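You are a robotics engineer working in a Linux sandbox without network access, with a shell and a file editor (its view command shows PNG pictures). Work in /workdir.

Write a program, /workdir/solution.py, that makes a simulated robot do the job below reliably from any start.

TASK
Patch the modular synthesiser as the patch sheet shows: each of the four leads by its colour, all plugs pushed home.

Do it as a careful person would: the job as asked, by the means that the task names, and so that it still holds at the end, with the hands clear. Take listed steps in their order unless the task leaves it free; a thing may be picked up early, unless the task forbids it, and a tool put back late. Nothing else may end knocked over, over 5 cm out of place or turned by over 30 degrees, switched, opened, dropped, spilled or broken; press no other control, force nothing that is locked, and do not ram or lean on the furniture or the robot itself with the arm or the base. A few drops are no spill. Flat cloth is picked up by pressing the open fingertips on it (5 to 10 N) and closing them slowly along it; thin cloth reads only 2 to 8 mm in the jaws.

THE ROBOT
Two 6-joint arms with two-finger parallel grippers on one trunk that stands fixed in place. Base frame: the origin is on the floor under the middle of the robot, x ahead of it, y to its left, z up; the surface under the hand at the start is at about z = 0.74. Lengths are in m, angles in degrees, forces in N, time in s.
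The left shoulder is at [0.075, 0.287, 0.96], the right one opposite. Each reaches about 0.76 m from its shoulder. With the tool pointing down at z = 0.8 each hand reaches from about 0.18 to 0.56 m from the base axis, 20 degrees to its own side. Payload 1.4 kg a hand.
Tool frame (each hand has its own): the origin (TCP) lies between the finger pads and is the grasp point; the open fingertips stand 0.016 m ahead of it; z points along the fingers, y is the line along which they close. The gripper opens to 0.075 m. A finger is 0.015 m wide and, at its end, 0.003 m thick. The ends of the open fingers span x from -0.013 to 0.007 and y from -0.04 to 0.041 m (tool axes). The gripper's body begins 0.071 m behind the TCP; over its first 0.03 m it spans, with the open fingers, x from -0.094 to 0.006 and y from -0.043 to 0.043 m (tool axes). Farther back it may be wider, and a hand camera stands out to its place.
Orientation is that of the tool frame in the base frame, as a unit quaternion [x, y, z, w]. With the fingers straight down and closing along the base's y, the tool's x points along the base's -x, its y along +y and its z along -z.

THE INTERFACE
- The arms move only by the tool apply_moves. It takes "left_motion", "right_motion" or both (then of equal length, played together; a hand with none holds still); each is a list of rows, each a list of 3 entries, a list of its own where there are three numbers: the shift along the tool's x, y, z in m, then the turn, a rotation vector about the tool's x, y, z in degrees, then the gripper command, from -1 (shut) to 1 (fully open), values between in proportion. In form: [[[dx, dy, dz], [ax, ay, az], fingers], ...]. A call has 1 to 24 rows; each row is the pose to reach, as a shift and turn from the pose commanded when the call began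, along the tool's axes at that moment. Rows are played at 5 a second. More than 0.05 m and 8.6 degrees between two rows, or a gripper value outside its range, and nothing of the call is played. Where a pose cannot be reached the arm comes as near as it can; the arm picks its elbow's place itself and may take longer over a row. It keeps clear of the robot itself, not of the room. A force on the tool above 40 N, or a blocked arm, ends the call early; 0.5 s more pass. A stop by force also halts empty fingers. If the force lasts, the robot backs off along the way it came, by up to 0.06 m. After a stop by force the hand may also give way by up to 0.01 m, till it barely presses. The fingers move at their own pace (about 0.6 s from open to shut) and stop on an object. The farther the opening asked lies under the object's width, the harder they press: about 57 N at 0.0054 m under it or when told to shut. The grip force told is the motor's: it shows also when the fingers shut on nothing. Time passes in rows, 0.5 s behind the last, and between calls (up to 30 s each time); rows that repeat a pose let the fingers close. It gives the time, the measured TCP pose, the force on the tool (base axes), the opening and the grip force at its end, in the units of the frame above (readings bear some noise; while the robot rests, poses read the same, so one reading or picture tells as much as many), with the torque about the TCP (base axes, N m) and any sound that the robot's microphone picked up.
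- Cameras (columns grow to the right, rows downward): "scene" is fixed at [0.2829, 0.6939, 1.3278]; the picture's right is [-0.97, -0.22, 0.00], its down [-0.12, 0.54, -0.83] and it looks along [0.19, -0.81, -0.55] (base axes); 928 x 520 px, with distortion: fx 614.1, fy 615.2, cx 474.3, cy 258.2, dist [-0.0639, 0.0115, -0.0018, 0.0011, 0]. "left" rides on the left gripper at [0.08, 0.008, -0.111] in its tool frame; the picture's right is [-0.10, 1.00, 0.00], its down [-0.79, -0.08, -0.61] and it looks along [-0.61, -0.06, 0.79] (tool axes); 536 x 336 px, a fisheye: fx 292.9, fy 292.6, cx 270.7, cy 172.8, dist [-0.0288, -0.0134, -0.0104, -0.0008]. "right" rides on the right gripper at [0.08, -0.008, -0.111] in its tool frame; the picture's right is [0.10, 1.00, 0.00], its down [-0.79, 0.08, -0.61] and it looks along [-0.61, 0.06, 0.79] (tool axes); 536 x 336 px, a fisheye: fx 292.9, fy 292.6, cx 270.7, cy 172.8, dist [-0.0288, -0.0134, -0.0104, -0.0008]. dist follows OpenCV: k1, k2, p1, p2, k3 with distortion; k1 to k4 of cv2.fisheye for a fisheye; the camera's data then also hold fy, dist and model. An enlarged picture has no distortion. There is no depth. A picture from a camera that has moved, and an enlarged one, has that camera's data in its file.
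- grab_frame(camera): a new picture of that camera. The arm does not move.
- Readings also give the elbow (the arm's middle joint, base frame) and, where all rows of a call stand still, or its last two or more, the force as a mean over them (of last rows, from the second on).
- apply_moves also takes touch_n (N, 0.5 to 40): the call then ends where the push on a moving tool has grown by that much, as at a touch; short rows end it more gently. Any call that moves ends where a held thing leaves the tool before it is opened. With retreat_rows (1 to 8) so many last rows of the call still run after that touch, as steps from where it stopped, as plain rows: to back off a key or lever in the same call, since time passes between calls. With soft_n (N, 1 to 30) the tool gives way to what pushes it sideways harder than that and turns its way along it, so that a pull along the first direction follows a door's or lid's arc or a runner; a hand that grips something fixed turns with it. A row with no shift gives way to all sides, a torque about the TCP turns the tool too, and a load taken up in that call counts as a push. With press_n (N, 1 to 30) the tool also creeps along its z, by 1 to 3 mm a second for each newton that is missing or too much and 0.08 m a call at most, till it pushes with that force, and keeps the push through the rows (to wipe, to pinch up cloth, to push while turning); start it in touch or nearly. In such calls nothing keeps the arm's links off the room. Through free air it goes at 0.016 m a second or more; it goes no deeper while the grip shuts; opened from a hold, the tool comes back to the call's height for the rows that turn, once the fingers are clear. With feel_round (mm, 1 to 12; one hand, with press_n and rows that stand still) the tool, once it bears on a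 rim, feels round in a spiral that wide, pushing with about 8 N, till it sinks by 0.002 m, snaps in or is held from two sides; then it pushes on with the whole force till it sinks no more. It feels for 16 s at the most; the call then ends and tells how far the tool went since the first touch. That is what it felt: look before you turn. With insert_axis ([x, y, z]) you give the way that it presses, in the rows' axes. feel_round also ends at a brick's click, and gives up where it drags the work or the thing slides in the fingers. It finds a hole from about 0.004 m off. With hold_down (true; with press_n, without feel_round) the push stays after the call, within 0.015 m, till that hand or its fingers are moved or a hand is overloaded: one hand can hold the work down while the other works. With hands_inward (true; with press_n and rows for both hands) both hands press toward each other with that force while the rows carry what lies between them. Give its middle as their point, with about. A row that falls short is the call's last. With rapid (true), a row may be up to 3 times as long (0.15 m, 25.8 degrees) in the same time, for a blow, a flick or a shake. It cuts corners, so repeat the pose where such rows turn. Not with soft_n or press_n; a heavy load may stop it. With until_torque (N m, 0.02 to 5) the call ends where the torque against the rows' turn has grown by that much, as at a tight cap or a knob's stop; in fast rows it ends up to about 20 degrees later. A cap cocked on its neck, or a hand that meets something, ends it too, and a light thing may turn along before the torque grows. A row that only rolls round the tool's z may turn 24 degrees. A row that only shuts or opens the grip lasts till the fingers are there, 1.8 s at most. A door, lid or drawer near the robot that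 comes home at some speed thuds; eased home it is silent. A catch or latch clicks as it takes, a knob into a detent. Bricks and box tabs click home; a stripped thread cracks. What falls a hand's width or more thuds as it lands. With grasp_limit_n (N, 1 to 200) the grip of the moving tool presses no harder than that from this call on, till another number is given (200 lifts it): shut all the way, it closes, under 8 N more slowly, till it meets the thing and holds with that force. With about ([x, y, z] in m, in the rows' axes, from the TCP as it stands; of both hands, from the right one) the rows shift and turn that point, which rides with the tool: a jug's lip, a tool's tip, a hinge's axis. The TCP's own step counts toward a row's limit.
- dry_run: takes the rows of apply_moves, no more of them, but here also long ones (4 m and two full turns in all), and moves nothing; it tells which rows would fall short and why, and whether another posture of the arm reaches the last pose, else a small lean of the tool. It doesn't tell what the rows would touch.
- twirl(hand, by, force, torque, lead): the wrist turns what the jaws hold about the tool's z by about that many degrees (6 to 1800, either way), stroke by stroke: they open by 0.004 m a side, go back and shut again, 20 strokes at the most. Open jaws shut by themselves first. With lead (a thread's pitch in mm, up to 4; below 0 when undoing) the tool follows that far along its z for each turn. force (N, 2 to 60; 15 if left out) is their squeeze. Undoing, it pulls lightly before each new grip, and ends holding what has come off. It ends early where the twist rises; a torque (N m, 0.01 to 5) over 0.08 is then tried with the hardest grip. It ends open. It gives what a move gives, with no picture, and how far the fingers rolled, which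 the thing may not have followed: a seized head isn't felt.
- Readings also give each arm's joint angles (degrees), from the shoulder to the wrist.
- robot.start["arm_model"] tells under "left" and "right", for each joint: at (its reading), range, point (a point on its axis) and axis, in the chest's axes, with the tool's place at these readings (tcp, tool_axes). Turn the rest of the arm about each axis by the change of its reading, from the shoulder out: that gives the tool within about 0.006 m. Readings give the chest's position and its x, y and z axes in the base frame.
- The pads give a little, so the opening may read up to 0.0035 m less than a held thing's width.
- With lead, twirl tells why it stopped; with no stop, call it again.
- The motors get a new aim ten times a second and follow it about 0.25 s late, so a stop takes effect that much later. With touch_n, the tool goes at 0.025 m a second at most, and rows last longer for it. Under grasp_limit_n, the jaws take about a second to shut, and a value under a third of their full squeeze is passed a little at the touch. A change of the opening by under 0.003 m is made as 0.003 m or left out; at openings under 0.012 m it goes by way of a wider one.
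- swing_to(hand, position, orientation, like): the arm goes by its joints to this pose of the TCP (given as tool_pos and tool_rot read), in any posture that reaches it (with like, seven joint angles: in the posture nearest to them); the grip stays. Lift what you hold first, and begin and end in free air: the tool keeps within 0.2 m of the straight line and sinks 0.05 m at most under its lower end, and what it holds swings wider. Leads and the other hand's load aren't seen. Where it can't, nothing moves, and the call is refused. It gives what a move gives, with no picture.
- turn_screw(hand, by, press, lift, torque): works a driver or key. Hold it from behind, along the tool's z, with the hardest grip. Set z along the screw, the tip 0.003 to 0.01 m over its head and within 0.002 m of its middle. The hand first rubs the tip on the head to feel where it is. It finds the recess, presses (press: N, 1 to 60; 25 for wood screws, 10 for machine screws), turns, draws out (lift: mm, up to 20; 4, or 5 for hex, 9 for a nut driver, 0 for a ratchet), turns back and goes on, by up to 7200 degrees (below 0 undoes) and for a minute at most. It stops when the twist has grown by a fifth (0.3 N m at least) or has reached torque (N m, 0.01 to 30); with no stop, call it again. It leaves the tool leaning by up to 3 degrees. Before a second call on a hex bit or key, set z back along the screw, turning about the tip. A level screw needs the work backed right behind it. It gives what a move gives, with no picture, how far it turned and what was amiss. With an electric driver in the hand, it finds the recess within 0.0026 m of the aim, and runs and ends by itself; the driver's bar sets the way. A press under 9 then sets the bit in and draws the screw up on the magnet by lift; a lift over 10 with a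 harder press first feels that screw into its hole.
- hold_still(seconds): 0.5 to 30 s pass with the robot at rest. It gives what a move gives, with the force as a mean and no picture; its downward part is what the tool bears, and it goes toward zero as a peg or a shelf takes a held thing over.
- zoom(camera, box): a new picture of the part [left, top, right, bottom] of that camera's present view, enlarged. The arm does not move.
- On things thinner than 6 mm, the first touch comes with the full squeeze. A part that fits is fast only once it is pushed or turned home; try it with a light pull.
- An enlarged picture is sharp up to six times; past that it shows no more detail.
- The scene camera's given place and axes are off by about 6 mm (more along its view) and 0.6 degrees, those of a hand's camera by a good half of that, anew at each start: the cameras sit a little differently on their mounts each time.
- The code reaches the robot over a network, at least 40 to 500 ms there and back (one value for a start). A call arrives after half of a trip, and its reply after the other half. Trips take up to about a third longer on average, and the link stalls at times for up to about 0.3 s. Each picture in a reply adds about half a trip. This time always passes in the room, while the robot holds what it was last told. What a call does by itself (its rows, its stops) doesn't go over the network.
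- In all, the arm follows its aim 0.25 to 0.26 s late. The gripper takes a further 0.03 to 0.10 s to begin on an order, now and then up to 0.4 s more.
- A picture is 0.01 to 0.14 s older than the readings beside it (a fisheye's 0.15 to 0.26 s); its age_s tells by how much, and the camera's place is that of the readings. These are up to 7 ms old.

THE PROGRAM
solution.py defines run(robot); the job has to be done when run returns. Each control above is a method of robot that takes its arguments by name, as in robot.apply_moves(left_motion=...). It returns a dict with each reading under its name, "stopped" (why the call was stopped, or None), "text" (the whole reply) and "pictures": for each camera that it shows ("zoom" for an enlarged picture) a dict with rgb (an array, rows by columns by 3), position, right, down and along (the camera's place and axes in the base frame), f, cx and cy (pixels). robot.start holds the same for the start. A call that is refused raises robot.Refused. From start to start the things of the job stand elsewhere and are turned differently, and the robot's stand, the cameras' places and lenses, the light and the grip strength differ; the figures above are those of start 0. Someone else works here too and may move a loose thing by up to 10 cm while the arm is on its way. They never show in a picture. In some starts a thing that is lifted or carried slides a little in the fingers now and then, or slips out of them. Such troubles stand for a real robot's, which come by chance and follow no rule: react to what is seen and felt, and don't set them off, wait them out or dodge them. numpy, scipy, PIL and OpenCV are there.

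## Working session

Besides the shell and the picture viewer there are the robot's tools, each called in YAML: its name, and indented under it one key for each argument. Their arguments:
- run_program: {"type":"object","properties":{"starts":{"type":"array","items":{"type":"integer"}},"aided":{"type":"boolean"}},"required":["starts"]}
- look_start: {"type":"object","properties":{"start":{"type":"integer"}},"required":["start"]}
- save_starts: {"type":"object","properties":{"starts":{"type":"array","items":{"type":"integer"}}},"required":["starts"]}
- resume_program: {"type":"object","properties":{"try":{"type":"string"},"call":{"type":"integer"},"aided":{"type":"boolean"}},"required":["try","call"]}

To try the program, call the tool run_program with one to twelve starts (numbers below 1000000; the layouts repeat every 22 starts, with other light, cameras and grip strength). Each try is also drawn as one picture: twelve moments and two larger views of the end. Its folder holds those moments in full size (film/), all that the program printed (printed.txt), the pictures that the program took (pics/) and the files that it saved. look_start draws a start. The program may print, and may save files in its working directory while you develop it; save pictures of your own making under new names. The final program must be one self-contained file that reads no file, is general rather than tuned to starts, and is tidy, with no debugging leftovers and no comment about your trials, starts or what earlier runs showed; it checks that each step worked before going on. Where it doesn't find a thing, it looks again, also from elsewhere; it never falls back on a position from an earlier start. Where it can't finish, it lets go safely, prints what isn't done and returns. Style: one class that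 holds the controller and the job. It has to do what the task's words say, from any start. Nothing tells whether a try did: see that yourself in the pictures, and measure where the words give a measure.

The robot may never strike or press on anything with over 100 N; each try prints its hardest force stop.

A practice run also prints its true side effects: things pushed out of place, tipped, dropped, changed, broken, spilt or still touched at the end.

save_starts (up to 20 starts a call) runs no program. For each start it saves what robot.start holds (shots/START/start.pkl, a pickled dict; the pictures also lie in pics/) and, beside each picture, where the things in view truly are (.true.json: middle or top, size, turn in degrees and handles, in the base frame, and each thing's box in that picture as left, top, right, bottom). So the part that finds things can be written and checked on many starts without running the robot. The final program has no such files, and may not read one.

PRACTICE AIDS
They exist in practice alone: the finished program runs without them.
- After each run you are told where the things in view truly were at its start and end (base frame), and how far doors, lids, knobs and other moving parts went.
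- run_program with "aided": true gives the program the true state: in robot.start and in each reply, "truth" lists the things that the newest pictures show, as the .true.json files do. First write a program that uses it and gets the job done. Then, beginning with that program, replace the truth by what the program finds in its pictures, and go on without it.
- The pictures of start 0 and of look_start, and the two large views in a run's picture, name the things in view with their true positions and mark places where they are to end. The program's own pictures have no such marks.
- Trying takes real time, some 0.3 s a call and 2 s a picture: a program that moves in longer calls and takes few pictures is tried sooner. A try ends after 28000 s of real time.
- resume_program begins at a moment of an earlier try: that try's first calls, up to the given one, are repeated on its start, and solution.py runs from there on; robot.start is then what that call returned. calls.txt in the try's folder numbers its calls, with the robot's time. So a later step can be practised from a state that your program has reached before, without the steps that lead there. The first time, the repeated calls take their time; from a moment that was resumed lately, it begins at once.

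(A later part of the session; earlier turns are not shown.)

```bash
cd /workdir && cat src/d_arms.py && sed -n 1,330p src/e_job.py
```

```text
# ---------------------------------------------------------------- the arms

def tool_pose(position, yaw, pitch, roll=0):
    """A tool pose. With no yaw and pitch the fingers point down; a pitch above 0 points them away from the robot."""
    return frame(position, Rotation.from_euler("ZYX", [yaw, -pitch, roll], degrees=True).as_matrix() * [-1, 1, -1])


def tool_angles(pose):
    return Rotation.from_matrix(pose[:3, :3] * [-1, 1, -1]).as_euler("ZYX", degrees=True) * [1, -1, 1]


def way_between(first, last, count):
    """So many evenly spaced tool poses after the first, up to the last."""
    ends = [np.r_[pose[:3, 3], tool_angles(pose)] for pose in (first, last)]
    return [tool_pose(row[:3], *row[3:]) for row in np.linspace(*ends, count + 1)[1:]]


def rows_between(first, last, pace):
    yaw, pitch, roll = np.abs(tool_angles(last) - tool_angles(first))
    return int(max(norm(last[:3, 3] - first[:3, 3]) / pace, (np.hypot(yaw, pitch) + roll) / 7)) + 1


def in_rows(starts, paths, pace):
    """The hands' paths from their starts, cut in step into rows that the robot takes."""
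    ways = {hand: [starts[hand]] for hand in paths}
    for goals in zip(*paths.values()):
        count = max(rows_between(way[-1], goal, pace) for way, goal in zip(ways.values(), goals))
        for way, goal in zip(ways.values(), goals):
            way += way_between(way[-1], goal, count)
    return {hand: way[1:] for hand, way in ways.items()}


def arm_chain(model, chest):
    """An arm's moving joints in the base frame."""
    used = norm(model["axis"], axis=1) > 0.5
    tool = frame(model["tcp"], Rotation.from_matrix(np.transpose(model["tool_axes"])).as_matrix())
    return SimpleNamespace(used=used, at=np.radians(model["at"])[used], limits=np.radians(model["range"])[used].T, tool=chest @ tool,
                           points=placed(chest, model["point"])[used], axes=unit(np.array(model["axis"])[used]) @ chest[:3, :3].T)


def forward(arm, angles):
    """The tool's pose at these joint angles, and how it moves with each of them."""
    pose, points, axes = np.eye(4), [], []
    for point, axis, angle in zip(arm.points, arm.axes, angles - arm.at):
        points.append(placed(pose, point))
        axes.append(pose[:3, :3] @ axis)
        rotation = turn(axis * angle)
        pose = pose @ frame(point - rotation @ point, rotation)
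    pose = pose @ arm.tool
    return pose, np.hstack([np.cross(axes, pose[:3, 3] - points), axes]).T


def solve(arm, goal):
    """The joint angles that put the tool at a pose, whatever their limits."""
    angles = arm.at
    for _ in range(25):
        pose, slopes = forward(arm, angles)
        miss = offset(goal, pose, pose[:3, 3])
        if norm(miss) < 1e-5:
            break
        step = slopes.T @ np.linalg.solve(slopes @ slopes.T + 1e-5 * np.eye(6), miss)
        angles = angles + step * min(1, 0.5 / np.abs(step).max())
    return angles


def joint_change(arm, angles, change):
    """How the tool is carried when the joints turn on from these angles."""
    return forward(arm, angles + change)[0] @ inv(forward(arm, angles)[0])


def within_limits(arm, angles):
    return (angles > arm.limits[0] + 0.03).all() and (angles < arm.limits[1] - 0.03).all()


def eased(arm, pose):
    """The pose, with the fingers pitched away from the robot as far as the wrist's stop demands."""
    yaw, pitch, roll = tool_angles(pose)
    for tilt in range(0, 30, 2):
        trial = tool_pose(pose[:3, 3], yaw, pitch + tilt, roll)
        if solve(arm, trial)[3] < arm.limits[1, 3] - 0.03:
            break
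    return trial


def hand_points(arm, angles):
    """Points that outline a hand: fingers, body, camera, and the wrist with its motor."""
    pose, slopes = forward(arm, angles)
    fingers = np.linspace(grid([-0.007, 0.006], [-0.02, 0.02], [FINGERTIP]), grid([-0.094, 0.006], [-0.04, 0.04], [-0.07]), 7)
    hand = np.vstack([fingers.reshape(-1, 3), grid([-0.094, -0.044, 0.006], [-0.055, 0, 0.055], [-0.075, -0.11]),
                      grid([0.066, 0.094], [-0.022, 0.022], [-0.1, -0.13]), grid([-0.075, -0.013], [-0.02, 0.02], [-0.16, -0.2])])
    across, along = slopes[3:, 3:5].T
    motor = [0.031 * (np.cos(angle) * across + np.sin(angle) * np.cross(along, across)) - distance * along
             for angle, distance in grid(np.radians(np.arange(0, 360, 30)), [0.05, 0.072, 0.093])]
    return np.vstack([placed(pose, hand), placed(pose, [-0.044, 0, -0.166]) + motor])


def pinch_pose(plug, yaw, pitch, along):
    """The tool pose whose fingertips rest on the table either side of a lying plug, so far along its barrel."""
    place = placed(plug, [along, 0, 0])
    place[2] = ground_of(plug) + 0.0063 * abs(np.sin(np.radians(pitch)))
    return tool_pose(place, (yaw + 180) % 360 - 180, pitch) @ frame([0, 0, -FINGERTIP])


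def ground_of(plug):
    """The height of the lowest point of a lying plug's barrel."""
    return placed(plug, [[0, 0, 0], [BARREL_LENGTH, 0, 0]])[:, 2].min() - BARREL_RADIUS


def fingertip_height(tool):
    return placed(tool, [[0.006, 0, FINGERTIP], [-0.0065, 0, FINGERTIP]])[:, 2].min()


def centred(tool, plug):
    """The pose in the tool's frame that a lying plug takes when fingers that rest on the table shut on it."""
    plug = inv(tool) @ raised(plug, fingertip_height(tool) - ground_of(plug))
    axis, side = unit(plug[:3, 0] * [1, 0, 1]), np.array([0, np.sign(plug[1, 1]), 0])
    return frame(middle_of(plug) * [1, 0, 1] - axis * BARREL_LENGTH / 2, np.transpose([axis, side, np.cross(axis, side)]))


def raised(pose, height):
    return shifted(pose, [0, 0, height])


# ---------------------------------------------------------------- the job

class Patcher:
    """Patches the synthesiser. Each hand takes one end of a lead off the table, and they plug in by turns.

    Poses are true poses in the base frame; only commands and readings are in the arms' own, slightly wrong terms.
    A step that fails raises RuntimeError.
    """

    def __init__(self, robot):
        self.robot = robot
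        self.reading = start = robot.start
        chest = frame(start["chest position"], Rotation.from_matrix(np.transpose(start["chest axes"])).as_matrix())
        self.arms = {hand: arm_chain(start["arm_model"][hand], chest) for hand in SIDES}
        self.command = {hand: self.read_pose(hand) for hand in SIDES}
        self.opening = {hand: FULL_WIDTH for hand in SIDES}
        self.joint_error = {hand: np.zeros(6) for hand in SIDES}
        self.told_mount = {hand: inv(camera_pose(start["pictures"][hand])) @ self.read_pose(hand) for hand in SIDES}
        self.mount = dict(self.told_mount)
        self.lens = {hand: [start["pictures"][hand][name] for name in ("f", "cx", "cy")] for hand in SIDES}
        self.trail = {}
        self.held = {}
        self.panel = None
        self.patch = {}
        self.seated = {}

    # ------------------------------------------------------------ moving

    def read_pose(self, hand):
        return frame(self.reading[hand + "_tool_pos"], Rotation.from_quat(self.reading[hand + "_tool_rot"]).as_matrix())

    def angles(self, hand):
        return np.radians(self.reading[hand + "_joint angles"])[self.arms[hand].used]

    def correction(self, hand):
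        return joint_change(self.arms[hand], self.angles(hand), self.joint_error[hand])

    def pose(self, hand):
        return self.correction(hand) @ self.read_pose(hand)

    def as_command(self, hand, pose, force=(0, 0, 0)):
        """The command that brings the tool to a pose and has its fingertips press with a force there."""
        angles = solve(self.arms[hand], pose)
        slopes = forward(self.arms[hand], angles)[1]
        torques = slopes.T @ np.r_[force, np.cross(FINGERTIP * pose[:3, 2], force)]
        return joint_change(self.arms[hand], angles, torques / STIFFNESS - self.joint_error[hand]) @ pose

    def reaches(self, hand, pose):
        """Whether the hand can take this pose, clear of the synthesiser, its plugs and the robot's bench."""
        arm = self.arms[hand]
        angles = solve(arm, pose)
        if norm(forward(arm, angles)[0] - pose) > 1e-3 or not within_limits(arm, angles - self.joint_error[hand]):
            return False
        points = hand_points(arm, angles)
        on_bench = (points[:, 0] < BENCH_EDGE + 0.01) & (points[:, 2] < BENCH_TOP + 0.01)
        x, y, z = placed(inv(self.panel), points).T
        on_synth = (np.abs(y) < 0.174) & (np.abs(x) < 0.079) & (z < np.where(x < 0, 0.009, 0.024))
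        on_plugs = [(np.hypot(x - jack[0], y - jack[1]) < 0.028) & (z < 0.055) for jack in self.seated.values()]
        return not (on_bench.any() or on_synth.any() or np.any(on_plugs))

    def rows(self, hand, commands):
        grip = 2 * self.opening[hand] / FULL_WIDTH - 1
        return [[step[:3, 3].tolist(), np.degrees(turn_vector(step[:3, :3])).tolist(), grip]
                for step in inv(self.command[hand]) @ np.array(commands)]

    def allows(self, paths):
        """Whether the robot lets its hands take these poses together, clear of each other and of its body."""
        motions = {hand + "_motion": self.rows(hand, [eased(self.arms[hand], self.as_command(hand, pose)) for pose in path])
                   for hand, path in paths.items()}
        return "fall short" not in self.robot.dry_run(**motions)["text"]

    def play(self, commands, rests=1, pace=0.035, **options):
        """Send the hands through their lists of commands, in step, and see that no plug was lost on the way."""
        ways = in_rows(self.command, commands, pace)
        ways = {hand: [eased(self.arms[hand], row) for row in way + way[-1:] * rests] for hand, way in ways.items()}
        ways = in_rows(self.command, ways, 0.04)
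        while any(ways.values()):
            motions = {hand + "_motion": self.rows(hand, way[:24]) for hand, way in ways.items()}
            self.reading = self.robot.apply_moves(**motions, **options)
            cut_short = self.reading["stopped"] or "out of reach" in self.reading["text"]
            for hand, way in ways.items():
                self.command[hand] = self.read_pose(hand) if cut_short else way[:24][-1]
                del way[:len(way) if cut_short else 24]
        for hand in list(self.held):
            if self.reading[hand + "_width"] < 0.006:
                del self.held[hand]
                raise RuntimeError(f"the plug slipped out of the {hand} hand")

    def move(self, paths, pace=0.035):
        """Lead the hands through their lists of poses, and see that they arrive."""
        for limit in (0.008, 0.02):
            self.play({hand: [self.as_command(hand, pose) for pose in path] for hand, path in paths.items()}, pace=pace)
            paths = {hand: path[-1:] for hand, path in paths.items() if norm(self.pose(hand)[:3, 3] - path[-1][:3, 3]) > limit}
            if not paths:
                return
            self.command.update({hand: self.read_pose(hand) for hand in paths})
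        raise RuntimeError(f"the {min(paths)} hand did not get where it was sent")

    def adjust(self, hand, goal):
        """Make a short move from where the hand has got to in free air, which also takes out what it trails."""
        self.trail[hand] = inv(self.read_pose(hand)) @ self.command[hand]
        self.bear(hand, [goal], 0)

    def bear(self, hand, goals, force, **options):
        """Go on from an adjusting move through these poses, bearing down with a force."""
        self.play({hand: [self.as_command(hand, goal, [0, 0, -force]) @ self.trail[hand] for goal in goals]}, pace=0.008, **options)

    def touch_down(self, hand, pose):
        """Lower the fingertips to a pose on the table, and on till the table bears them."""
        self.adjust(hand, raised(pose, -0.004))
        for depth in (0.004, 0.008):
            if self.pose(hand)[2, 3] > pose[2, 3] - depth + 0.002:
                return
            self.bear(hand, [raised(pose, -depth - 0.004)], 0)

    def grip(self, hand, opening):
        self.opening[hand] = opening
        self.play({hand: [self.command[hand]]}, rests=1 if opening else 3)
        return self.reading[hand + "_width"]

    def station(self, hand, x, y, z, yaw, pitch):
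        """A pose given for the left hand, or its mirror image for the right."""
        return tool_pose([x, SIDES[hand] * y, z], SIDES[hand] * yaw, pitch)

    def park(self, hand, *away_from):
        """Take a free hand up and out to its side, clear of where the other one is and is to work."""
        if hand not in self.held:
            self.opening[hand] = FULL_WIDTH
            inner = max(SIDES[hand] * y for y in (self.pose(OTHER[hand])[1, 3], *away_from))
            self.move({hand: [self.station(hand, 0.31, np.clip(inner + 0.27, 0.24, 0.5), 0.97, 0, -3)]})

    def free_hands(self):
        return [hand for hand in SIDES if hand not in self.held]

    # ------------------------------------------------------------ looking

    def look(self, hand, box):
        picture = self.robot.zoom(camera=hand, box=box)["pictures"]["zoom"]
        view = SimpleNamespace(rgb=picture["rgb"].astype(np.float32), f=picture["f"], centre=np.array([picture["cx"], picture["cy"]]),
                               pose=self.pose(hand) @ inv(self.mount[hand]), tool=self.mount[hand],
                               read=camera_pose(picture) @ self.told_mount[hand])
        view.clear = hand_mask(view, self.reading[hand + "_width"])
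        return view

    def track_panel(self, view):
        """The panel's pose in a view's camera frame, sought about where it was; None if it isn't there."""
        guess = inv(view.pose) @ self.panel
        pose, rings, _ = fit_panel(view, guess, True, (12, 8, 5, 3, 2))
        if rings >= 3:
            return pose
        return match_panel(view, scattered(guess, [0.004, 0.02, 0.03], 1500, np.random.default_rng(0)), True)

    def find_panel(self):
        """Search the table for the synthesiser with the free hands. Gives the views that show it, each with its pose."""
        guesses = np.array([flat_frame([x, y, PANEL_Z], heading) for x, y, heading in
                            grid(np.arange(0.4, 0.68, 0.012), np.arange(-0.3, 0.31, 0.012), np.arange(-24, 25, 8))])
        for station in ((0.39, 0.12, 1.0, -10, 25), (0.4, 0.18, 0.98, -5, 35), (0.34, 0.1, 1.03, -20, 20)):
            self.move({hand: [self.station(hand, *station)] for hand in self.free_hands()})
            views = [self.look(hand, WIDE_BOX) for hand in self.free_hands()]
            poses = [match_panel(view, inv(view.pose) @ guesses, True) for view in views]
            sightings = [(view, pose) for view, pose in zip(views, poses) if pose is not None]
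            for view, pose in sightings:
                self.panel = levelled(view.pose @ pose)
                return sightings
        raise RuntimeError("the synthesiser is not to be seen")

    def calibrate_cameras(self):
        """Find where each hand's camera sits, from the fingertips that it sees."""
        wanting = list(SIDES)
        for station in ((0.3, 0.16, 0.97, 0, -10), (0.3, 0.1, 0.92, 0, -10), (0.33, 0.2, 0.92, 10, -15), (0.38, 0.2, 1.03, 0, 60)):
            self.move({hand: [self.station(hand, *station)] for hand in SIDES})
            for hand in list(wanting):
                mount = fit_fingers(self.look(hand, FINGER_BOX), self.reading[hand + "_width"])
                if mount is not None:
                    self.mount[hand] = mount
                    wanting.remove(hand)
            if not wanting:
                return
        raise RuntimeError("a camera does not show its fingertips")

    def calibrate_arms(self):
        """Find how far each joint stands from its reading, by looking at the panel from several postures."""
        for _ in range(3):
            self.find_panel()
            sightings = []
            for station in ((-0.2, 0.1, 0.17, -10, 8), (-0.1, 0.09, 0.12, -15, 25), (-0.075, 0.085, 0.07, -20, 52), (-0.15, 0.1, 0.17, -5, 42)):
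                self.move({hand: [self.panel @ self.station(hand, *station)] for hand in SIDES})
                for hand in SIDES:
                    view = self.look(hand, WIDE_BOX)
                    pose = self.track_panel(view)
                    if pose is not None:
                        sightings.append((hand, self.angles(hand), view.read, pose))
            if all(sum(sighting[0] == hand for sighting in sightings) >= 3 for hand in SIDES) and self.explain(sightings):
                return
        raise RuntimeError("the views of the panel do not agree")

    def explain(self, sightings):
        """Take the joint errors, camera tilts and panel pose that explain the sightings, if any do."""
        spread = np.r_[np.tile([0.035] * 6 + [0.008] * 3, 2), 0.03, 0.03, 0.1]

        def unpack(values):
            *arms, (x, y, heading) = np.split(values * spread, [9, 18])
            tips = {hand: placed(mount, [0, 0, FINGERTIP]) for hand, mount in self.mount.items()}
            return ({hand: arm[:6] for hand, arm in zip(SIDES, arms)},
                    {hand: nudged(self.mount[hand], np.r_[0, 0, 0, arm[6:]], tips[hand]) for hand, arm in zip(SIDES, arms)},
                    nudged(self.panel, [x, y, 0, 0, 0, heading], self.panel[:3, 3]))

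        def misses(values):
            errors, mounts, panel = unpack(values)
            seen = [joint_change(self.arms[hand], angles, errors[hand]) @ read @ inv(mounts[hand]) @ pose
                    for hand, angles, read, pose in sightings]
            return np.r_[np.ravel([offset(pose, panel, panel[:3, 3]) / np.repeat([0.0007, 0.004], 3) for pose in seen]), values]

        fit = least_squares(misses, np.zeros(len(spread)), loss="soft_l1", f_scale=2)
        if np.abs(fit.fun).mean() > 2:
            return False
        self.joint_error, self.mount, self.panel = unpack(fit.x)
        return True

    def read_patch(self):
        """Read off the sheet which two jacks each lead joins."""
        tilt = frame(0, turn([0, -np.radians(60), 0]))
        guesses = np.array([flat_frame(self.panel[:3, 3] + [x, y, z], heading) @ tilt for x, y, z, heading in
                            grid([0.07, 0.11, 0.15, 0.19], np.arange(-0.2, 0.21, 0.012), np.arange(0.06, 0.21, 0.012), [-15, 0, 15])])
        for station in ((-0.14, 0.09, 0.23, -10, 58), (-0.15, 0.14, 0.2, -15, 66), (-0.17, 0.09, 0.25, 0, 52)):
            self.move({hand: [self.panel @ self.station(hand, *station)] for hand in SIDES})
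            for hand in SIDES:
                view = self.look(hand, WIDE_BOX)
                drawing = match_panel(view, inv(view.pose) @ guesses, False, 2.0)
                patch = drawing is not None and read_sheet(view, drawing)
                if patch:
                    self.patch = {colour: dict(zip(SIDES, sorted((JACKS[name] for name in names), key=lambda jack: -jack[1])))
                                  for colour, names in patch.items()}
                    return
        raise RuntimeError("the patch sheet could not be read")

    def survey(self, colour):
        """Look over the table with the free hands for a lead's loose plugs. Gives them and the clutter map."""
        views, plugs = [], []
        taken = [middle_of(self.pose(hand) @ plug) for hand, plug in self.held.items()]
        taken += [placed(self.panel, jack + [0, 0, BARREL_LENGTH / 2]) for (lead, _), jack in self.seated.items() if lead == colour]
        least = max([0.19 - SIDES[hand] * self.pose(hand)[1, 3] for hand in self.held], default=-1)
        for x, y, *rest in ((0.33, 0.12, 1.0, 0, -2), (0.38, 0.2, 0.97, 0, 8), (0.33, 0.3, 0.98, 0, -2), (0.38, 0.09, 0.96, -10, 12),
                            (0.43, 0.28, 0.97, 0, 25), (0.29, 0.1, 0.93, 0, -12), (0.34, -0.04, 0.97, -25, 0)):
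            self.move({hand: [self.station(hand, x, max(y, least if self.held else 0.09), *rest)] for hand in self.free_hands()})
            for hand in self.free_hands():
                views.append(self.look(hand, WIDE_BOX))
                eye = views[-1].pose[:3, 3]
                for plug in lying_plugs(views[-1], colour, 0.74):
                    if all(norm(middle_of(plug) - middle_of(other)) > 0.016 for other in plugs) \
                            and all(norm(unit(middle_of(plug) - eye) - unit(place - eye)) > 0.05 for place in taken):
                        plugs.append(plug)
            if len(plugs + taken) >= 2:
                break
        if not plugs:
            raise RuntimeError(f"a {colour} plug is not to be seen on the table")
        return plugs, clutter_map(views, colour)

    def plug_near(self, hand, colour, plug, box, otherwise=None):
        """A fresh look at a plug that lies under the hand."""
        plugs = [other for other in lying_plugs(self.look(hand, box), colour, 0.62) if norm(middle_of(other) - middle_of(plug)) < 0.035]
        return min(plugs, key=lambda other: norm(middle_of(other) - middle_of(plug)), default=otherwise)

    def inspect(self, hand, colour):
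        """Measure how the plug sits between the fingers. False if it doesn't show, or another lead does."""
        view = self.look(hand, PLUG_BOX)
        pose, share = fit_plug(view, tint_of(view.rgb, colour), view.tool @ self.held[hand], [0.004, 0.0006, 0.0003, 1e-4, 0.006, 0.03])
        if share < 0.3:
            return False
        self.held[hand] = inv(view.tool) @ pose
        colours = sample(view.rgb, project(view, plug_area(pose)))[0]
        return all((tint_of(colours, other) > 0.6).mean() < 0.05 for other in COLOURS if other != colour)

    # ------------------------------------------------------------ taking a lead off the table

    def first_grasp(self, hand, grasps):
        """The first of these grasps that the hand can go down on; None if there is none."""
        for grasp in grasps:
            if self.reaches(hand, grasp) and self.reaches(hand, raised(grasp, 0.03)) \
                    and self.allows({hand: [raised(grasp, 0.07), raised(grasp, 0.035), shifted(grasp, [0, -SIDES[hand] * 0.003, 0])]}):
                return grasp
        return None

    def plugging_grasp(self, hand, plug):
        """The tilted grasp from which a lying plug can be stood in a jack."""
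        return self.first_grasp(hand, [pinch_pose(plug, heading_of(plug), PICK_PITCH, GRIP_PLACE)])

    def carrying_grasp(self, hand, plug):
        """An upright grasp of a lying plug. Where room is short, the fingers may swing the plug round as they shut."""
        return self.first_grasp(hand, (pinch_pose(plug, heading_of(plug) + flip + SIDES[hand] * twist, pitch, BARREL_LENGTH / 2)
                                       for flip, twist, pitch in grid([0, 180], [0, 15, 30], [0, -12, 12, -24, 24, 36])))

    def pick(self, hand, colour, plug, grasp_of):
        """Go down on a lying plug and grip it. False, with the hand raised, if it isn't there or doesn't come right."""
        self.opening[hand] = 0.06
        grasp = grasp_of(hand, plug)
        if grasp is None:
            return False
        self.move({hand: [shifted(grasp, [0, SIDES[hand] * 0.02, 0.11]), raised(grasp, 0.04)]})
        plug = self.plug_near(hand, colour, plug, PANEL_BOX)
        grasp = None if plug is None else grasp_of(hand, plug)
        if grasp is not None:
            self.opening[hand] = 0.034
            self.adjust(hand, raised(grasp, 0.016))
            plug = self.plug_near(hand, colour, plug, PLUG_BOX, plug)
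            grasp = grasp_of(hand, plug)
        if grasp is None:
            self.move({hand: [raised(self.pose(hand), 0.04)]})
            return False
        self.opening[hand] = PICK_WIDTH + 0.025 * abs(plug[:3, 0] @ grasp[:3, 1])
        self.adjust(hand, raised(grasp, 0.012))
        self.touch_down(hand, grasp)
        return self.shut_on(hand, colour, plug, exactly=grasp_of == self.plugging_grasp)

    def shut_on(self, hand, colour, plug, exactly=True):
        """Grip the plug that lies between the fingers. False, with the hand raised, if it doesn't come right."""
        if 0.008 < self.grip(hand, 0) < 0.0115:
            self.held[hand] = centred(self.pose(hand), plug)
            seen = self.inspect(hand, colour)
            if not exactly or seen and abs(placed(inv(self.held[hand]), [0, 0, FINGERTIP])[0] - GRIP_PLACE) < 0.0065:
                return True
            del self.held[hand]
        self.leave_plug(hand)
        return False

    def leave_plug(self, hand):
        self.grip(hand, PICK_WIDTH)
        self.move({hand: [raised(self.pose(hand), 0.05)]})
```

```bash
cd /workdir && sed -n 330,680p src/e_job.py
```

```text
        self.move({hand: [raised(self.pose(hand), 0.05)]})

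    def free_spots(self, hand, clutter):
        """The best places to lay a plug for this hand's tilted grasp."""
        places = grid(np.arange(0.23, 0.4, 0.01), np.arange(0, 0.21, 0.02), [0, 15, 30])
        spots = [flat_frame([x, SIDES[hand] * y, TABLE_Z + BARREL_RADIUS], SIDES[hand] * heading) for x, y, heading in places]
        costs = [0.5 * clutter_about(clutter, spot) for spot in spots] + (((places - [0.26, 0.08, 15]) / [0.04, 0.07, 20]) ** 2).sum(1)
        fit = (spots[index] for index in np.argsort(costs)
               if all(self.reaches(hand, raised(pinch_pose(spots[index], heading_of(spots[index]), PICK_PITCH, along), height))
                      for along, height in ((0, 0), (0.018, 0), (0.018, 0.03))))
        return list(islice(fit, 12))

    def resting_pose(self, hand, taker, clutter):
        """The tool pose that lays the held plug on a spot for the taker, turned as near to its heading as the wrist allows."""
        here = self.pose(hand)
        plug = here @ self.held[hand]
        yaw, pitch, _ = tool_angles(here)
        pitch += np.degrees(np.arcsin(plug[2, 0])) * np.sign(self.held[hand][0, 0])
        spots = self.free_spots(taker, clutter)
        for short, ahead, spot, lean in product((0, 35, 70, 105, 140), (0, 0.03), spots, (0, 8, 16, 24)):
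            swing = heading_of(spot) - SIDES[taker] * short - heading_of(plug)
            tool = tool_pose(0, (yaw + swing + 180) % 360 - 180, max(pitch - lean, PICK_PITCH))
            tool = shifted(tool, middle_of(spot) + [ahead, 0, 0] - middle_of(tool @ self.held[hand]))
            tool = raised(tool, TABLE_Z - min(ground_of(tool @ self.held[hand]), fingertip_height(tool)))
            if self.reaches(hand, tool) and self.reaches(hand, raised(tool, 0.04)):
                return tool
        raise RuntimeError("there is no room to lay a plug")

    def set_down(self, hand, tool):
        """Carry the held plug till it rests on the table at a pose of the tool, and give its place. The other end goes along."""
        here = self.pose(hand)
        path = [raised(here, 0.035), raised(tool, 0.035), raised(tool, 0.012)]
        if here[0, 3] > tool[0, 3] + 0.07:
            path.insert(1, tool_pose([tool[0, 3] + 0.04, here[1, 3], tool[2, 3] + 0.035], tool_angles(here)[0], tool_angles(tool)[1]))
        self.park(OTHER[hand], here[1, 3], tool[1, 3])
        self.move({hand: path, **{other: self.way_beside(other, path) for other in self.held if other != hand}}, 0.025)
        self.touch_down(hand, tool)
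        tool = self.pose(hand)
        plug = tool @ self.held.pop(hand)
        return flat_frame([*plug[:2, 3], min(ground_of(plug), fingertip_height(tool)) + BARREL_RADIUS], heading_of(plug))

    def way_beside(self, hand, path):
        """A path that holds a plug clear of the other hand on its way to a regrip, but within the lead's reach of it."""
        tilted = tool_pose(path[-1][:3, 3], tool_angles(path[-1])[0], PICK_PITCH)
        for apart in np.arange(0.15, 0.24, 0.02):
            way = [self.waiting(hand, SIDES[hand] * pose[1, 3] + apart) for pose in path]
            way = [raised(pose, 0.015) for pose in way[:-1]] + way[-1:]
            if self.allows({hand: [shifted(pose, [0, -SIDES[hand] * 0.015, 0]) for pose in way + way[-1:]], OTHER[hand]: path + [tilted]}):
                break
        return way

    def regrip(self, hand, colour, plug):
        """Tilt the hand about a plug that it has set down. The fingers stay close, as the cable would swing it round."""
        grasp = self.plugging_grasp(hand, plug)
        if grasp is None:
            self.leave_plug(hand)
            return False
        self.grip(hand, CAGE_WIDTH)
        self.move({hand: [raised(grasp, 0.002)]})
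        self.touch_down(hand, grasp)
        return self.shut_on(hand, colour, plug)

    def pull_free(self, hand, snag):
        """Draw a lead straight up from under the synthesiser. If it is looped round a foot, the case rocks and lets it go."""
        def lifted(height):
            return self.panel @ tool_pose([-0.087, np.clip(snag, -0.1, 0.1), height], -SIDES[hand] * 10, max(25, 10 + 140 * height))

        def comes_up(*heights):
            self.play({hand: [self.as_command(hand, lifted(height)) for height in heights]}, pace=0.007)
            return self.pose(hand)[2, 3] > lifted(heights[-1])[2, 3] - 0.014

        self.park(OTHER[hand], lifted(0)[1, 3], -SIDES[hand] * 0.06)
        self.move({hand: [raised(self.pose(hand), 0.04)]})
        if comes_up(0.03, 0.11):
            self.move({hand: [shifted(lifted(0.05), [-0.04, 0, 0])]}, 0.025)
            return
        if not any(comes_up(0.35) for _ in range(4)):
            raise RuntimeError("the lead does not come out from under the synthesiser")
        self.move({hand: [self.station(hand, *station) for station in
                          ((0.28, -0.05, 1.12, -10, 40), (0.28, -0.05, 0.97, -10, 20), (0.33, 0.03, 0.85, 0, 10))]}, 0.02)

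    def take_plug(self, hand, colour, sight=None, snag=None):
        """Get the lead's end on this hand's side into the hand, held for plugging."""
        at_once = snag is None
        for attempt in range(6):
            plugs, clutter = sight or self.survey(colour)
            sight = None
            *others, plug = sorted(plugs, key=lambda other: SIDES[hand] * other[1, 3])
            for other in others:
                clutter[map_cells(plug_area(other))] = 1
            far = -SIDES[hand] * plug[1, 3] > (0.05 if attempt % 2 else 0.17)
            carrier = OTHER[hand] if far and not self.held else hand
            self.park(OTHER[carrier], plug[1, 3])
            if at_once and carrier == hand and clutter_about(clutter, plug) < 3 and self.plugging_grasp(hand, plug) is not None:
                if self.pick(hand, colour, plug, self.plugging_grasp):
                    return
                at_once = False
            elif self.pick(carrier, colour, plug, self.carrying_grasp):
                if snag is not None:
                    self.pull_free(carrier, snag)
                snag, at_once = None, True
                forwards = self.held[carrier][0, 0] < 0
                plug = self.set_down(carrier, self.resting_pose(carrier, hand, clutter))
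                if carrier != hand or not forwards:
                    self.leave_plug(carrier)
                elif self.regrip(hand, colour, plug):
                    return
            elif self.held:
                self.draw_aside(OTHER[hand], plug)
        raise RuntimeError(f"the {hand} hand got no hold of a {colour} plug")

    def draw_aside(self, hand, loose):
        """Take a held plug farther out to its side, which makes room at the lead's loose end and drags that along."""
        y = max(SIDES[hand] * self.pose(hand)[1, 3] + 0.04, SIDES[hand] * loose[1, 3] + 0.19)
        self.carry_low(hand, self.waiting(hand, min(y, 0.36)))

    def carry_low(self, hand, goal):
        here = self.pose(hand)
        self.move({hand: [raised(here, goal[2, 3] + 0.02 - here[2, 3]), raised(goal, 0.02), goal]}, 0.025)

    def waiting(self, hand, y):
        """A pose that holds the plug about level, just over the table, so that its cable does not lift the other plug."""
        level = -np.degrees(np.arctan2(-self.held[hand][2, 0], -self.held[hand][0, 0]))
        for easing, x in grid([0, 5, 10, 20, 30], [0.28, 0.26, 0.3]):
            pose = self.station(hand, x, y, TABLE_Z + 0.03, 10, level + easing)
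            if self.reaches(hand, pose):
                break
        return pose

    def take_lead(self, colour, swapped):
        """Get one end of a lead into each hand. The hand farther from it goes first and draws it toward the middle."""
        snag = snag_of(self.find_panel(), colour)
        sight = self.survey(colour)
        first = "right" if (snag or sum(plug[1, 3] for plug in sight[0])) > 0 else "left"
        first = OTHER[first] if swapped else first
        self.take_plug(first, colour, sight, snag)
        self.carry_low(first, self.waiting(first, 0.11))
        self.take_plug(OTHER[first], colour)

    # ------------------------------------------------------------ plugging in

    def upright(self, hand, place, height):
        """The tool pose that stands the held plug over a place on the panel, with its tip at this height."""
        way = placed(self.panel, place) - self.arms[hand].points[0]
        yaw = np.degrees(np.arctan2(way[1], way[0])) - heading_of(self.panel)
        yaw = -SIDES[hand] * np.clip(-SIDES[hand] * yaw, 0, 25)
        plug = self.panel @ flat_frame(place + [0, 0, height + PIN_LENGTH], yaw) @ frame(0, turn([0, -np.pi / 2, 0]))
        return plug @ inv(self.held[hand])

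    def tip(self, hand):
        """Where the held plug's tip is in the panel's frame."""
        return placed(inv(self.panel) @ self.pose(hand) @ self.held[hand], [-PIN_LENGTH, 0, 0])

    def sight_panel(self, hand):
        view = self.look(hand, PANEL_BOX)
        pose = self.track_panel(view)
        if pose is not None:
            self.panel = view.pose @ pose
        return pose is not None

    def follow_panel(self, hand):
        """Sight the panel from close over it, where the view is too flat for more than a small correction."""
        view = self.look(hand, PANEL_BOX)
        pose, _, count = fit_panel(view, inv(view.pose) @ self.panel, True, (8, 5, 3, 2), (0.002, 0.008))
        if count >= 40:
            self.panel = view.pose @ pose

    def gauge_lean(self, hand, colour):
        """Have the other hand's camera measure how the plug leans between the fingers, which their own hardly shows."""
        watcher = OTHER[hand]
        focus, *middle = self.lens[watcher]
        x, y, z = placed(self.mount[watcher] @ inv(self.pose(watcher)), middle_of(self.pose(hand) @ self.held[hand]))
        centre = middle + focus * np.arctan2(np.hypot(x, y), z) * unit(np.array([x, y]))
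        view = self.look(watcher, np.rint(np.r_[centre - 45, centre + 45]).astype(int).tolist())
        _VIEWS[-1].update(side=(self.pose(hand), self.held[hand], colour))

    def bring_lead(self, colour, first, jack):
        """Carry the lead up to the synthesiser, with the first plug before its jack and the other beside it."""
        places = {first: (jack - [0.04, 0, 0], 0.03), OTHER[first]: (np.array([-0.09, jack[1] - SIDES[first] * 0.14, 0]), 0.035)}
        middle = np.mean([pose[1, 3] for hand in SIDES for pose in (self.pose(hand), self.upright(hand, *places[hand]))])
        self.move({hand: [raised(self.pose(hand), 0.83 - self.pose(hand)[2, 3]), tool_pose([0.35, middle + side * 0.08, 0.87], 0, 10),
                          tool_pose([0.38, middle + side * 0.07, 0.88], -side * 25, 50)] for hand, side in SIDES.items()}, 0.025)
        for hand in SIDES:
            self.gauge_lean(hand, colour)
        self.move({hand: [self.upright(hand, *places[hand])] for hand in SIDES}, 0.025)

    def aim(self, hand, colour, jack):
        """Bring the held plug's tip just short of a jack and just over the panel. Gives the way that the hand faces there."""
        self.move({hand: [self.upright(hand, jack, 0.014)]}, 0.015)
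        self.inspect(hand, colour)
        self.follow_panel(hand)
        ahead = unit((inv(self.panel) @ self.pose(hand))[:3, 2] * [1, 1, 0])
        for _ in range(5):
            self.adjust(hand, self.upright(hand, jack - 0.004 * ahead, 0.003))
            self.follow_panel(hand)
            miss = self.tip(hand) - jack
            if abs(np.cross(miss, ahead)[2]) < 0.0008 and -0.006 < miss @ ahead < -0.002:
                break
        return ahead

    def find_hole(self, hand, colour, jack, shift):
        """Get the tip into a jack's mouth. The camera tells depth poorly, so the tip lands short and slides ahead."""
        ahead = self.aim(hand, colour, jack + shift)
        start = self.tip(hand) * [1, 1, 0]
        for stretch in np.arange(0, 0.016, 0.001).reshape(-1, 4):
            self.bear(hand, [self.upright(hand, start + way * ahead, 0) for way in stretch], 2.5)
            self.follow_panel(hand)
            if self.tip(hand)[2] < -0.0012:
                return True
        return False

    def leaning(self, hand, mouth, depth, pitch, roll=0):
        """The tool pose that holds the plug so deep in a jack, leant about the jack's mouth by these angles."""
        pose = self.upright(hand, mouth, -depth)
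        lean = np.radians(pitch) * pose[:3, 1] + np.radians(roll) * np.cross(pose[:3, 1], self.panel[:3, 2])
        return nudged(pose, np.r_[0, 0, 0, lean], placed(self.panel, mouth))

    def ease_in(self, hand, jack):
        """Sink the pin from the jack's mouth to its catch, and learn from that how the plug leans in the fingers."""
        self.bear(hand, [self.upright(hand, self.tip(hand) * [1, 1, 0], -0.005)] * 2, 4)
        self.follow_panel(hand)
        tool = inv(self.panel) @ self.pose(hand)
        ahead = unit(tool[:3, 2] * [1, 1, 0])
        beyond = (self.tip(hand) - jack) @ ahead
        lean = beyond / (PIN_LENGTH + BARREL_LENGTH) + np.radians(1.5)
        self.held[hand] = inv(tool) @ nudged(tool @ self.held[hand], np.r_[-beyond * ahead, lean * tool[:3, 1]], self.tip(hand))
        for pitch in (0, 4, -4, 8, -8):
            self.bear(hand, [self.leaning(hand, self.tip(hand) * [1, 1, 0], 0.006, pitch)] * 2, 7)
            self.follow_panel(hand)
            if self.tip(hand)[2] < -0.0045:
                return pitch
        return None

    def seat(self, hand, colour, jack):
        """Steer the held plug into a jack and push it home; if it wedges, draw it out and begin again."""
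        self.move({hand: [self.upright(hand, jack - [0.04, 0, 0], 0.03)]}, 0.025)
        if not self.sight_panel(hand):
            raise RuntimeError("the panel is not where it was")
        for back in (0, 0.005, 0, 0.008, 0):
            pitch = self.ease_in(hand, jack) if self.find_hole(hand, colour, jack, [-back, 0, 0]) else None
            if pitch is not None and self.push_home(hand, pitch):
                return
            self.move({hand: [raised(self.pose(hand), 0.02)]}, 0.006)
        raise RuntimeError(f"a {colour} plug does not go into its jack")

    def pressing(self, hand, pose, force):
        """The command that presses the plug down with a force, or with as much of it as the soft arm can give."""
        arm = self.arms[hand]
        way = np.r_[0.2 * unit(pose[:2, 2]), -1]
        for part in np.arange(force, 0, -1.0):
            command = self.as_command(hand, pose, part * way)
            if norm(solve(arm, command) - self.angles(hand)) < GREATEST_TWIST and norm(command[:3, 3] - pose[:3, 3]) < GREATEST_LAG:
                return command
        return self.as_command(hand, pose)

    def push_home(self, hand, pitch):
        """Push the entered plug harder and harder till it snaps in, rocking it so that it cannot wedge. Then ease off."""
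        mouth = self.tip(hand) * [1, 1, 0]
        stages = [(12, 0, 0), (16, 0, 0)]
        stages += [(force, lean, roll) for force, swing, roll in ((19, 4, 0), (22, 7, 0), (26, 7, 1.5), (29, 7, -1.5))
                   for lean in swing * np.array([0, 0.5, 1, 0.5, 0, -0.5, -1, -0.5])]
        for force, lean, roll in stages:
            pose = self.leaning(hand, mouth, 0.011, pitch + lean, roll)
            self.play({hand: [self.pressing(hand, pose, force)]}, pace=0.02)
            _p("   stage", force, lean, roll)
            snapped = "snap" in self.reading["text"]
            if snapped or self.reading["stopped"]:
                break
        if snapped and not self.reading["stopped"]:
            self.play({hand: [self.pressing(hand, self.leaning(hand, mouth, 0.014, pitch + lean + extra, roll), force + 2)
                              for extra in (0, 2, 2, 0, 0, -2, -2, 0)]})
        if not self.reading["stopped"]:
            self.play({hand: [self.pressing(hand, pose, part) for part in np.linspace(force, 0, 5)[1:]]})
        self.play({hand: [self.read_pose(hand)]})
        return snapped

    def let_go(self, hand):
        """Open the fingers a little and draw them back off a plug that stands in the panel."""
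        del self.held[hand]
        self.grip(hand, 0.018)
        self.move({hand: [self.pose(hand) @ frame([0, 0, -0.05])]}, 0.015)

    def gap_under(self, hand, colour, jack):
        """How far the plug in a jack stands off the panel; None if none is seen there."""
        self.grip(hand, 0.05)
        self.follow_panel(hand)
        view = self.look(hand, [200, 20, 340, 160])
        guess = inv(view.pose) @ self.panel @ frame(jack + [0, 0, 0.002], turn([0, -np.pi / 2, 0]))
        pose, share = fit_plug(view, tint_of(view.rgb, colour), guess, [0.005, 0.0005, 0.0003, 1e-4, 0.01, 0.03])
        return (inv(self.panel) @ view.pose @ pose)[2, 3] if share > 0.5 else None

    def plug_in(self, colour):
        """Plug in the held ends of a lead, the one for the back row first."""
        jacks = self.patch[colour]
        hands = sorted(self.held, key=lambda hand: -jacks[hand][0])
        self.bring_lead(colour, hands[0], jacks[hands[0]])
        for hand in hands:
            self.seat(hand, colour, jacks[hand])
            self.seated[colour, hand] = jacks[hand]
            self.let_go(hand)
            self.gap_under(hand, colour, jacks[hand])
            self.move({hand: [shifted(self.pose(hand), [-0.05, SIDES[hand] * 0.04, 0.04])]})
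            self.park(hand, placed(self.panel, jacks[OTHER[hand]])[1])
        self.panel = levelled(self.panel)

    def lay_down(self):
        """Put whatever the hands hold back on the table, and raise them."""
        self.command = {hand: self.read_pose(hand) for hand in SIDES}
        self.move({hand: [raised(self.pose(hand), max(0.88 - self.pose(hand)[2, 3], 0))] for hand in SIDES}, 0.015)
        for hand in self.free_hands():
            self.park(hand)
        if self.held:
            goals = {hand: self.waiting(hand, 0.1) for hand in self.held}
            self.move({hand: [raised(goal, 0.08), raised(goal, -0.015)] for hand, goal in goals.items()}, 0.02)
            self.held.clear()
            for hand in goals:
                self.leave_plug(hand)

    def patch_lead(self, colour):
        for attempt in range(2):
            try:
                self.take_lead(colour, attempt % 2)
                self.plug_in(colour)
                return
            except (RuntimeError, self.robot.Refused) as trouble:
                print(f"The {colour} lead: {trouble}.")
                if any(colour == done for done, _ in self.seated):
                    raise
                self.lay_down()
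        raise RuntimeError("gave up")

    def run(self):
        self.calibrate_cameras()
        self.calibrate_arms()
        self.read_patch()
        for colour in COLOURS:
            self.patch_lead(colour)


def run(robot):
    Patcher(robot).run()
```

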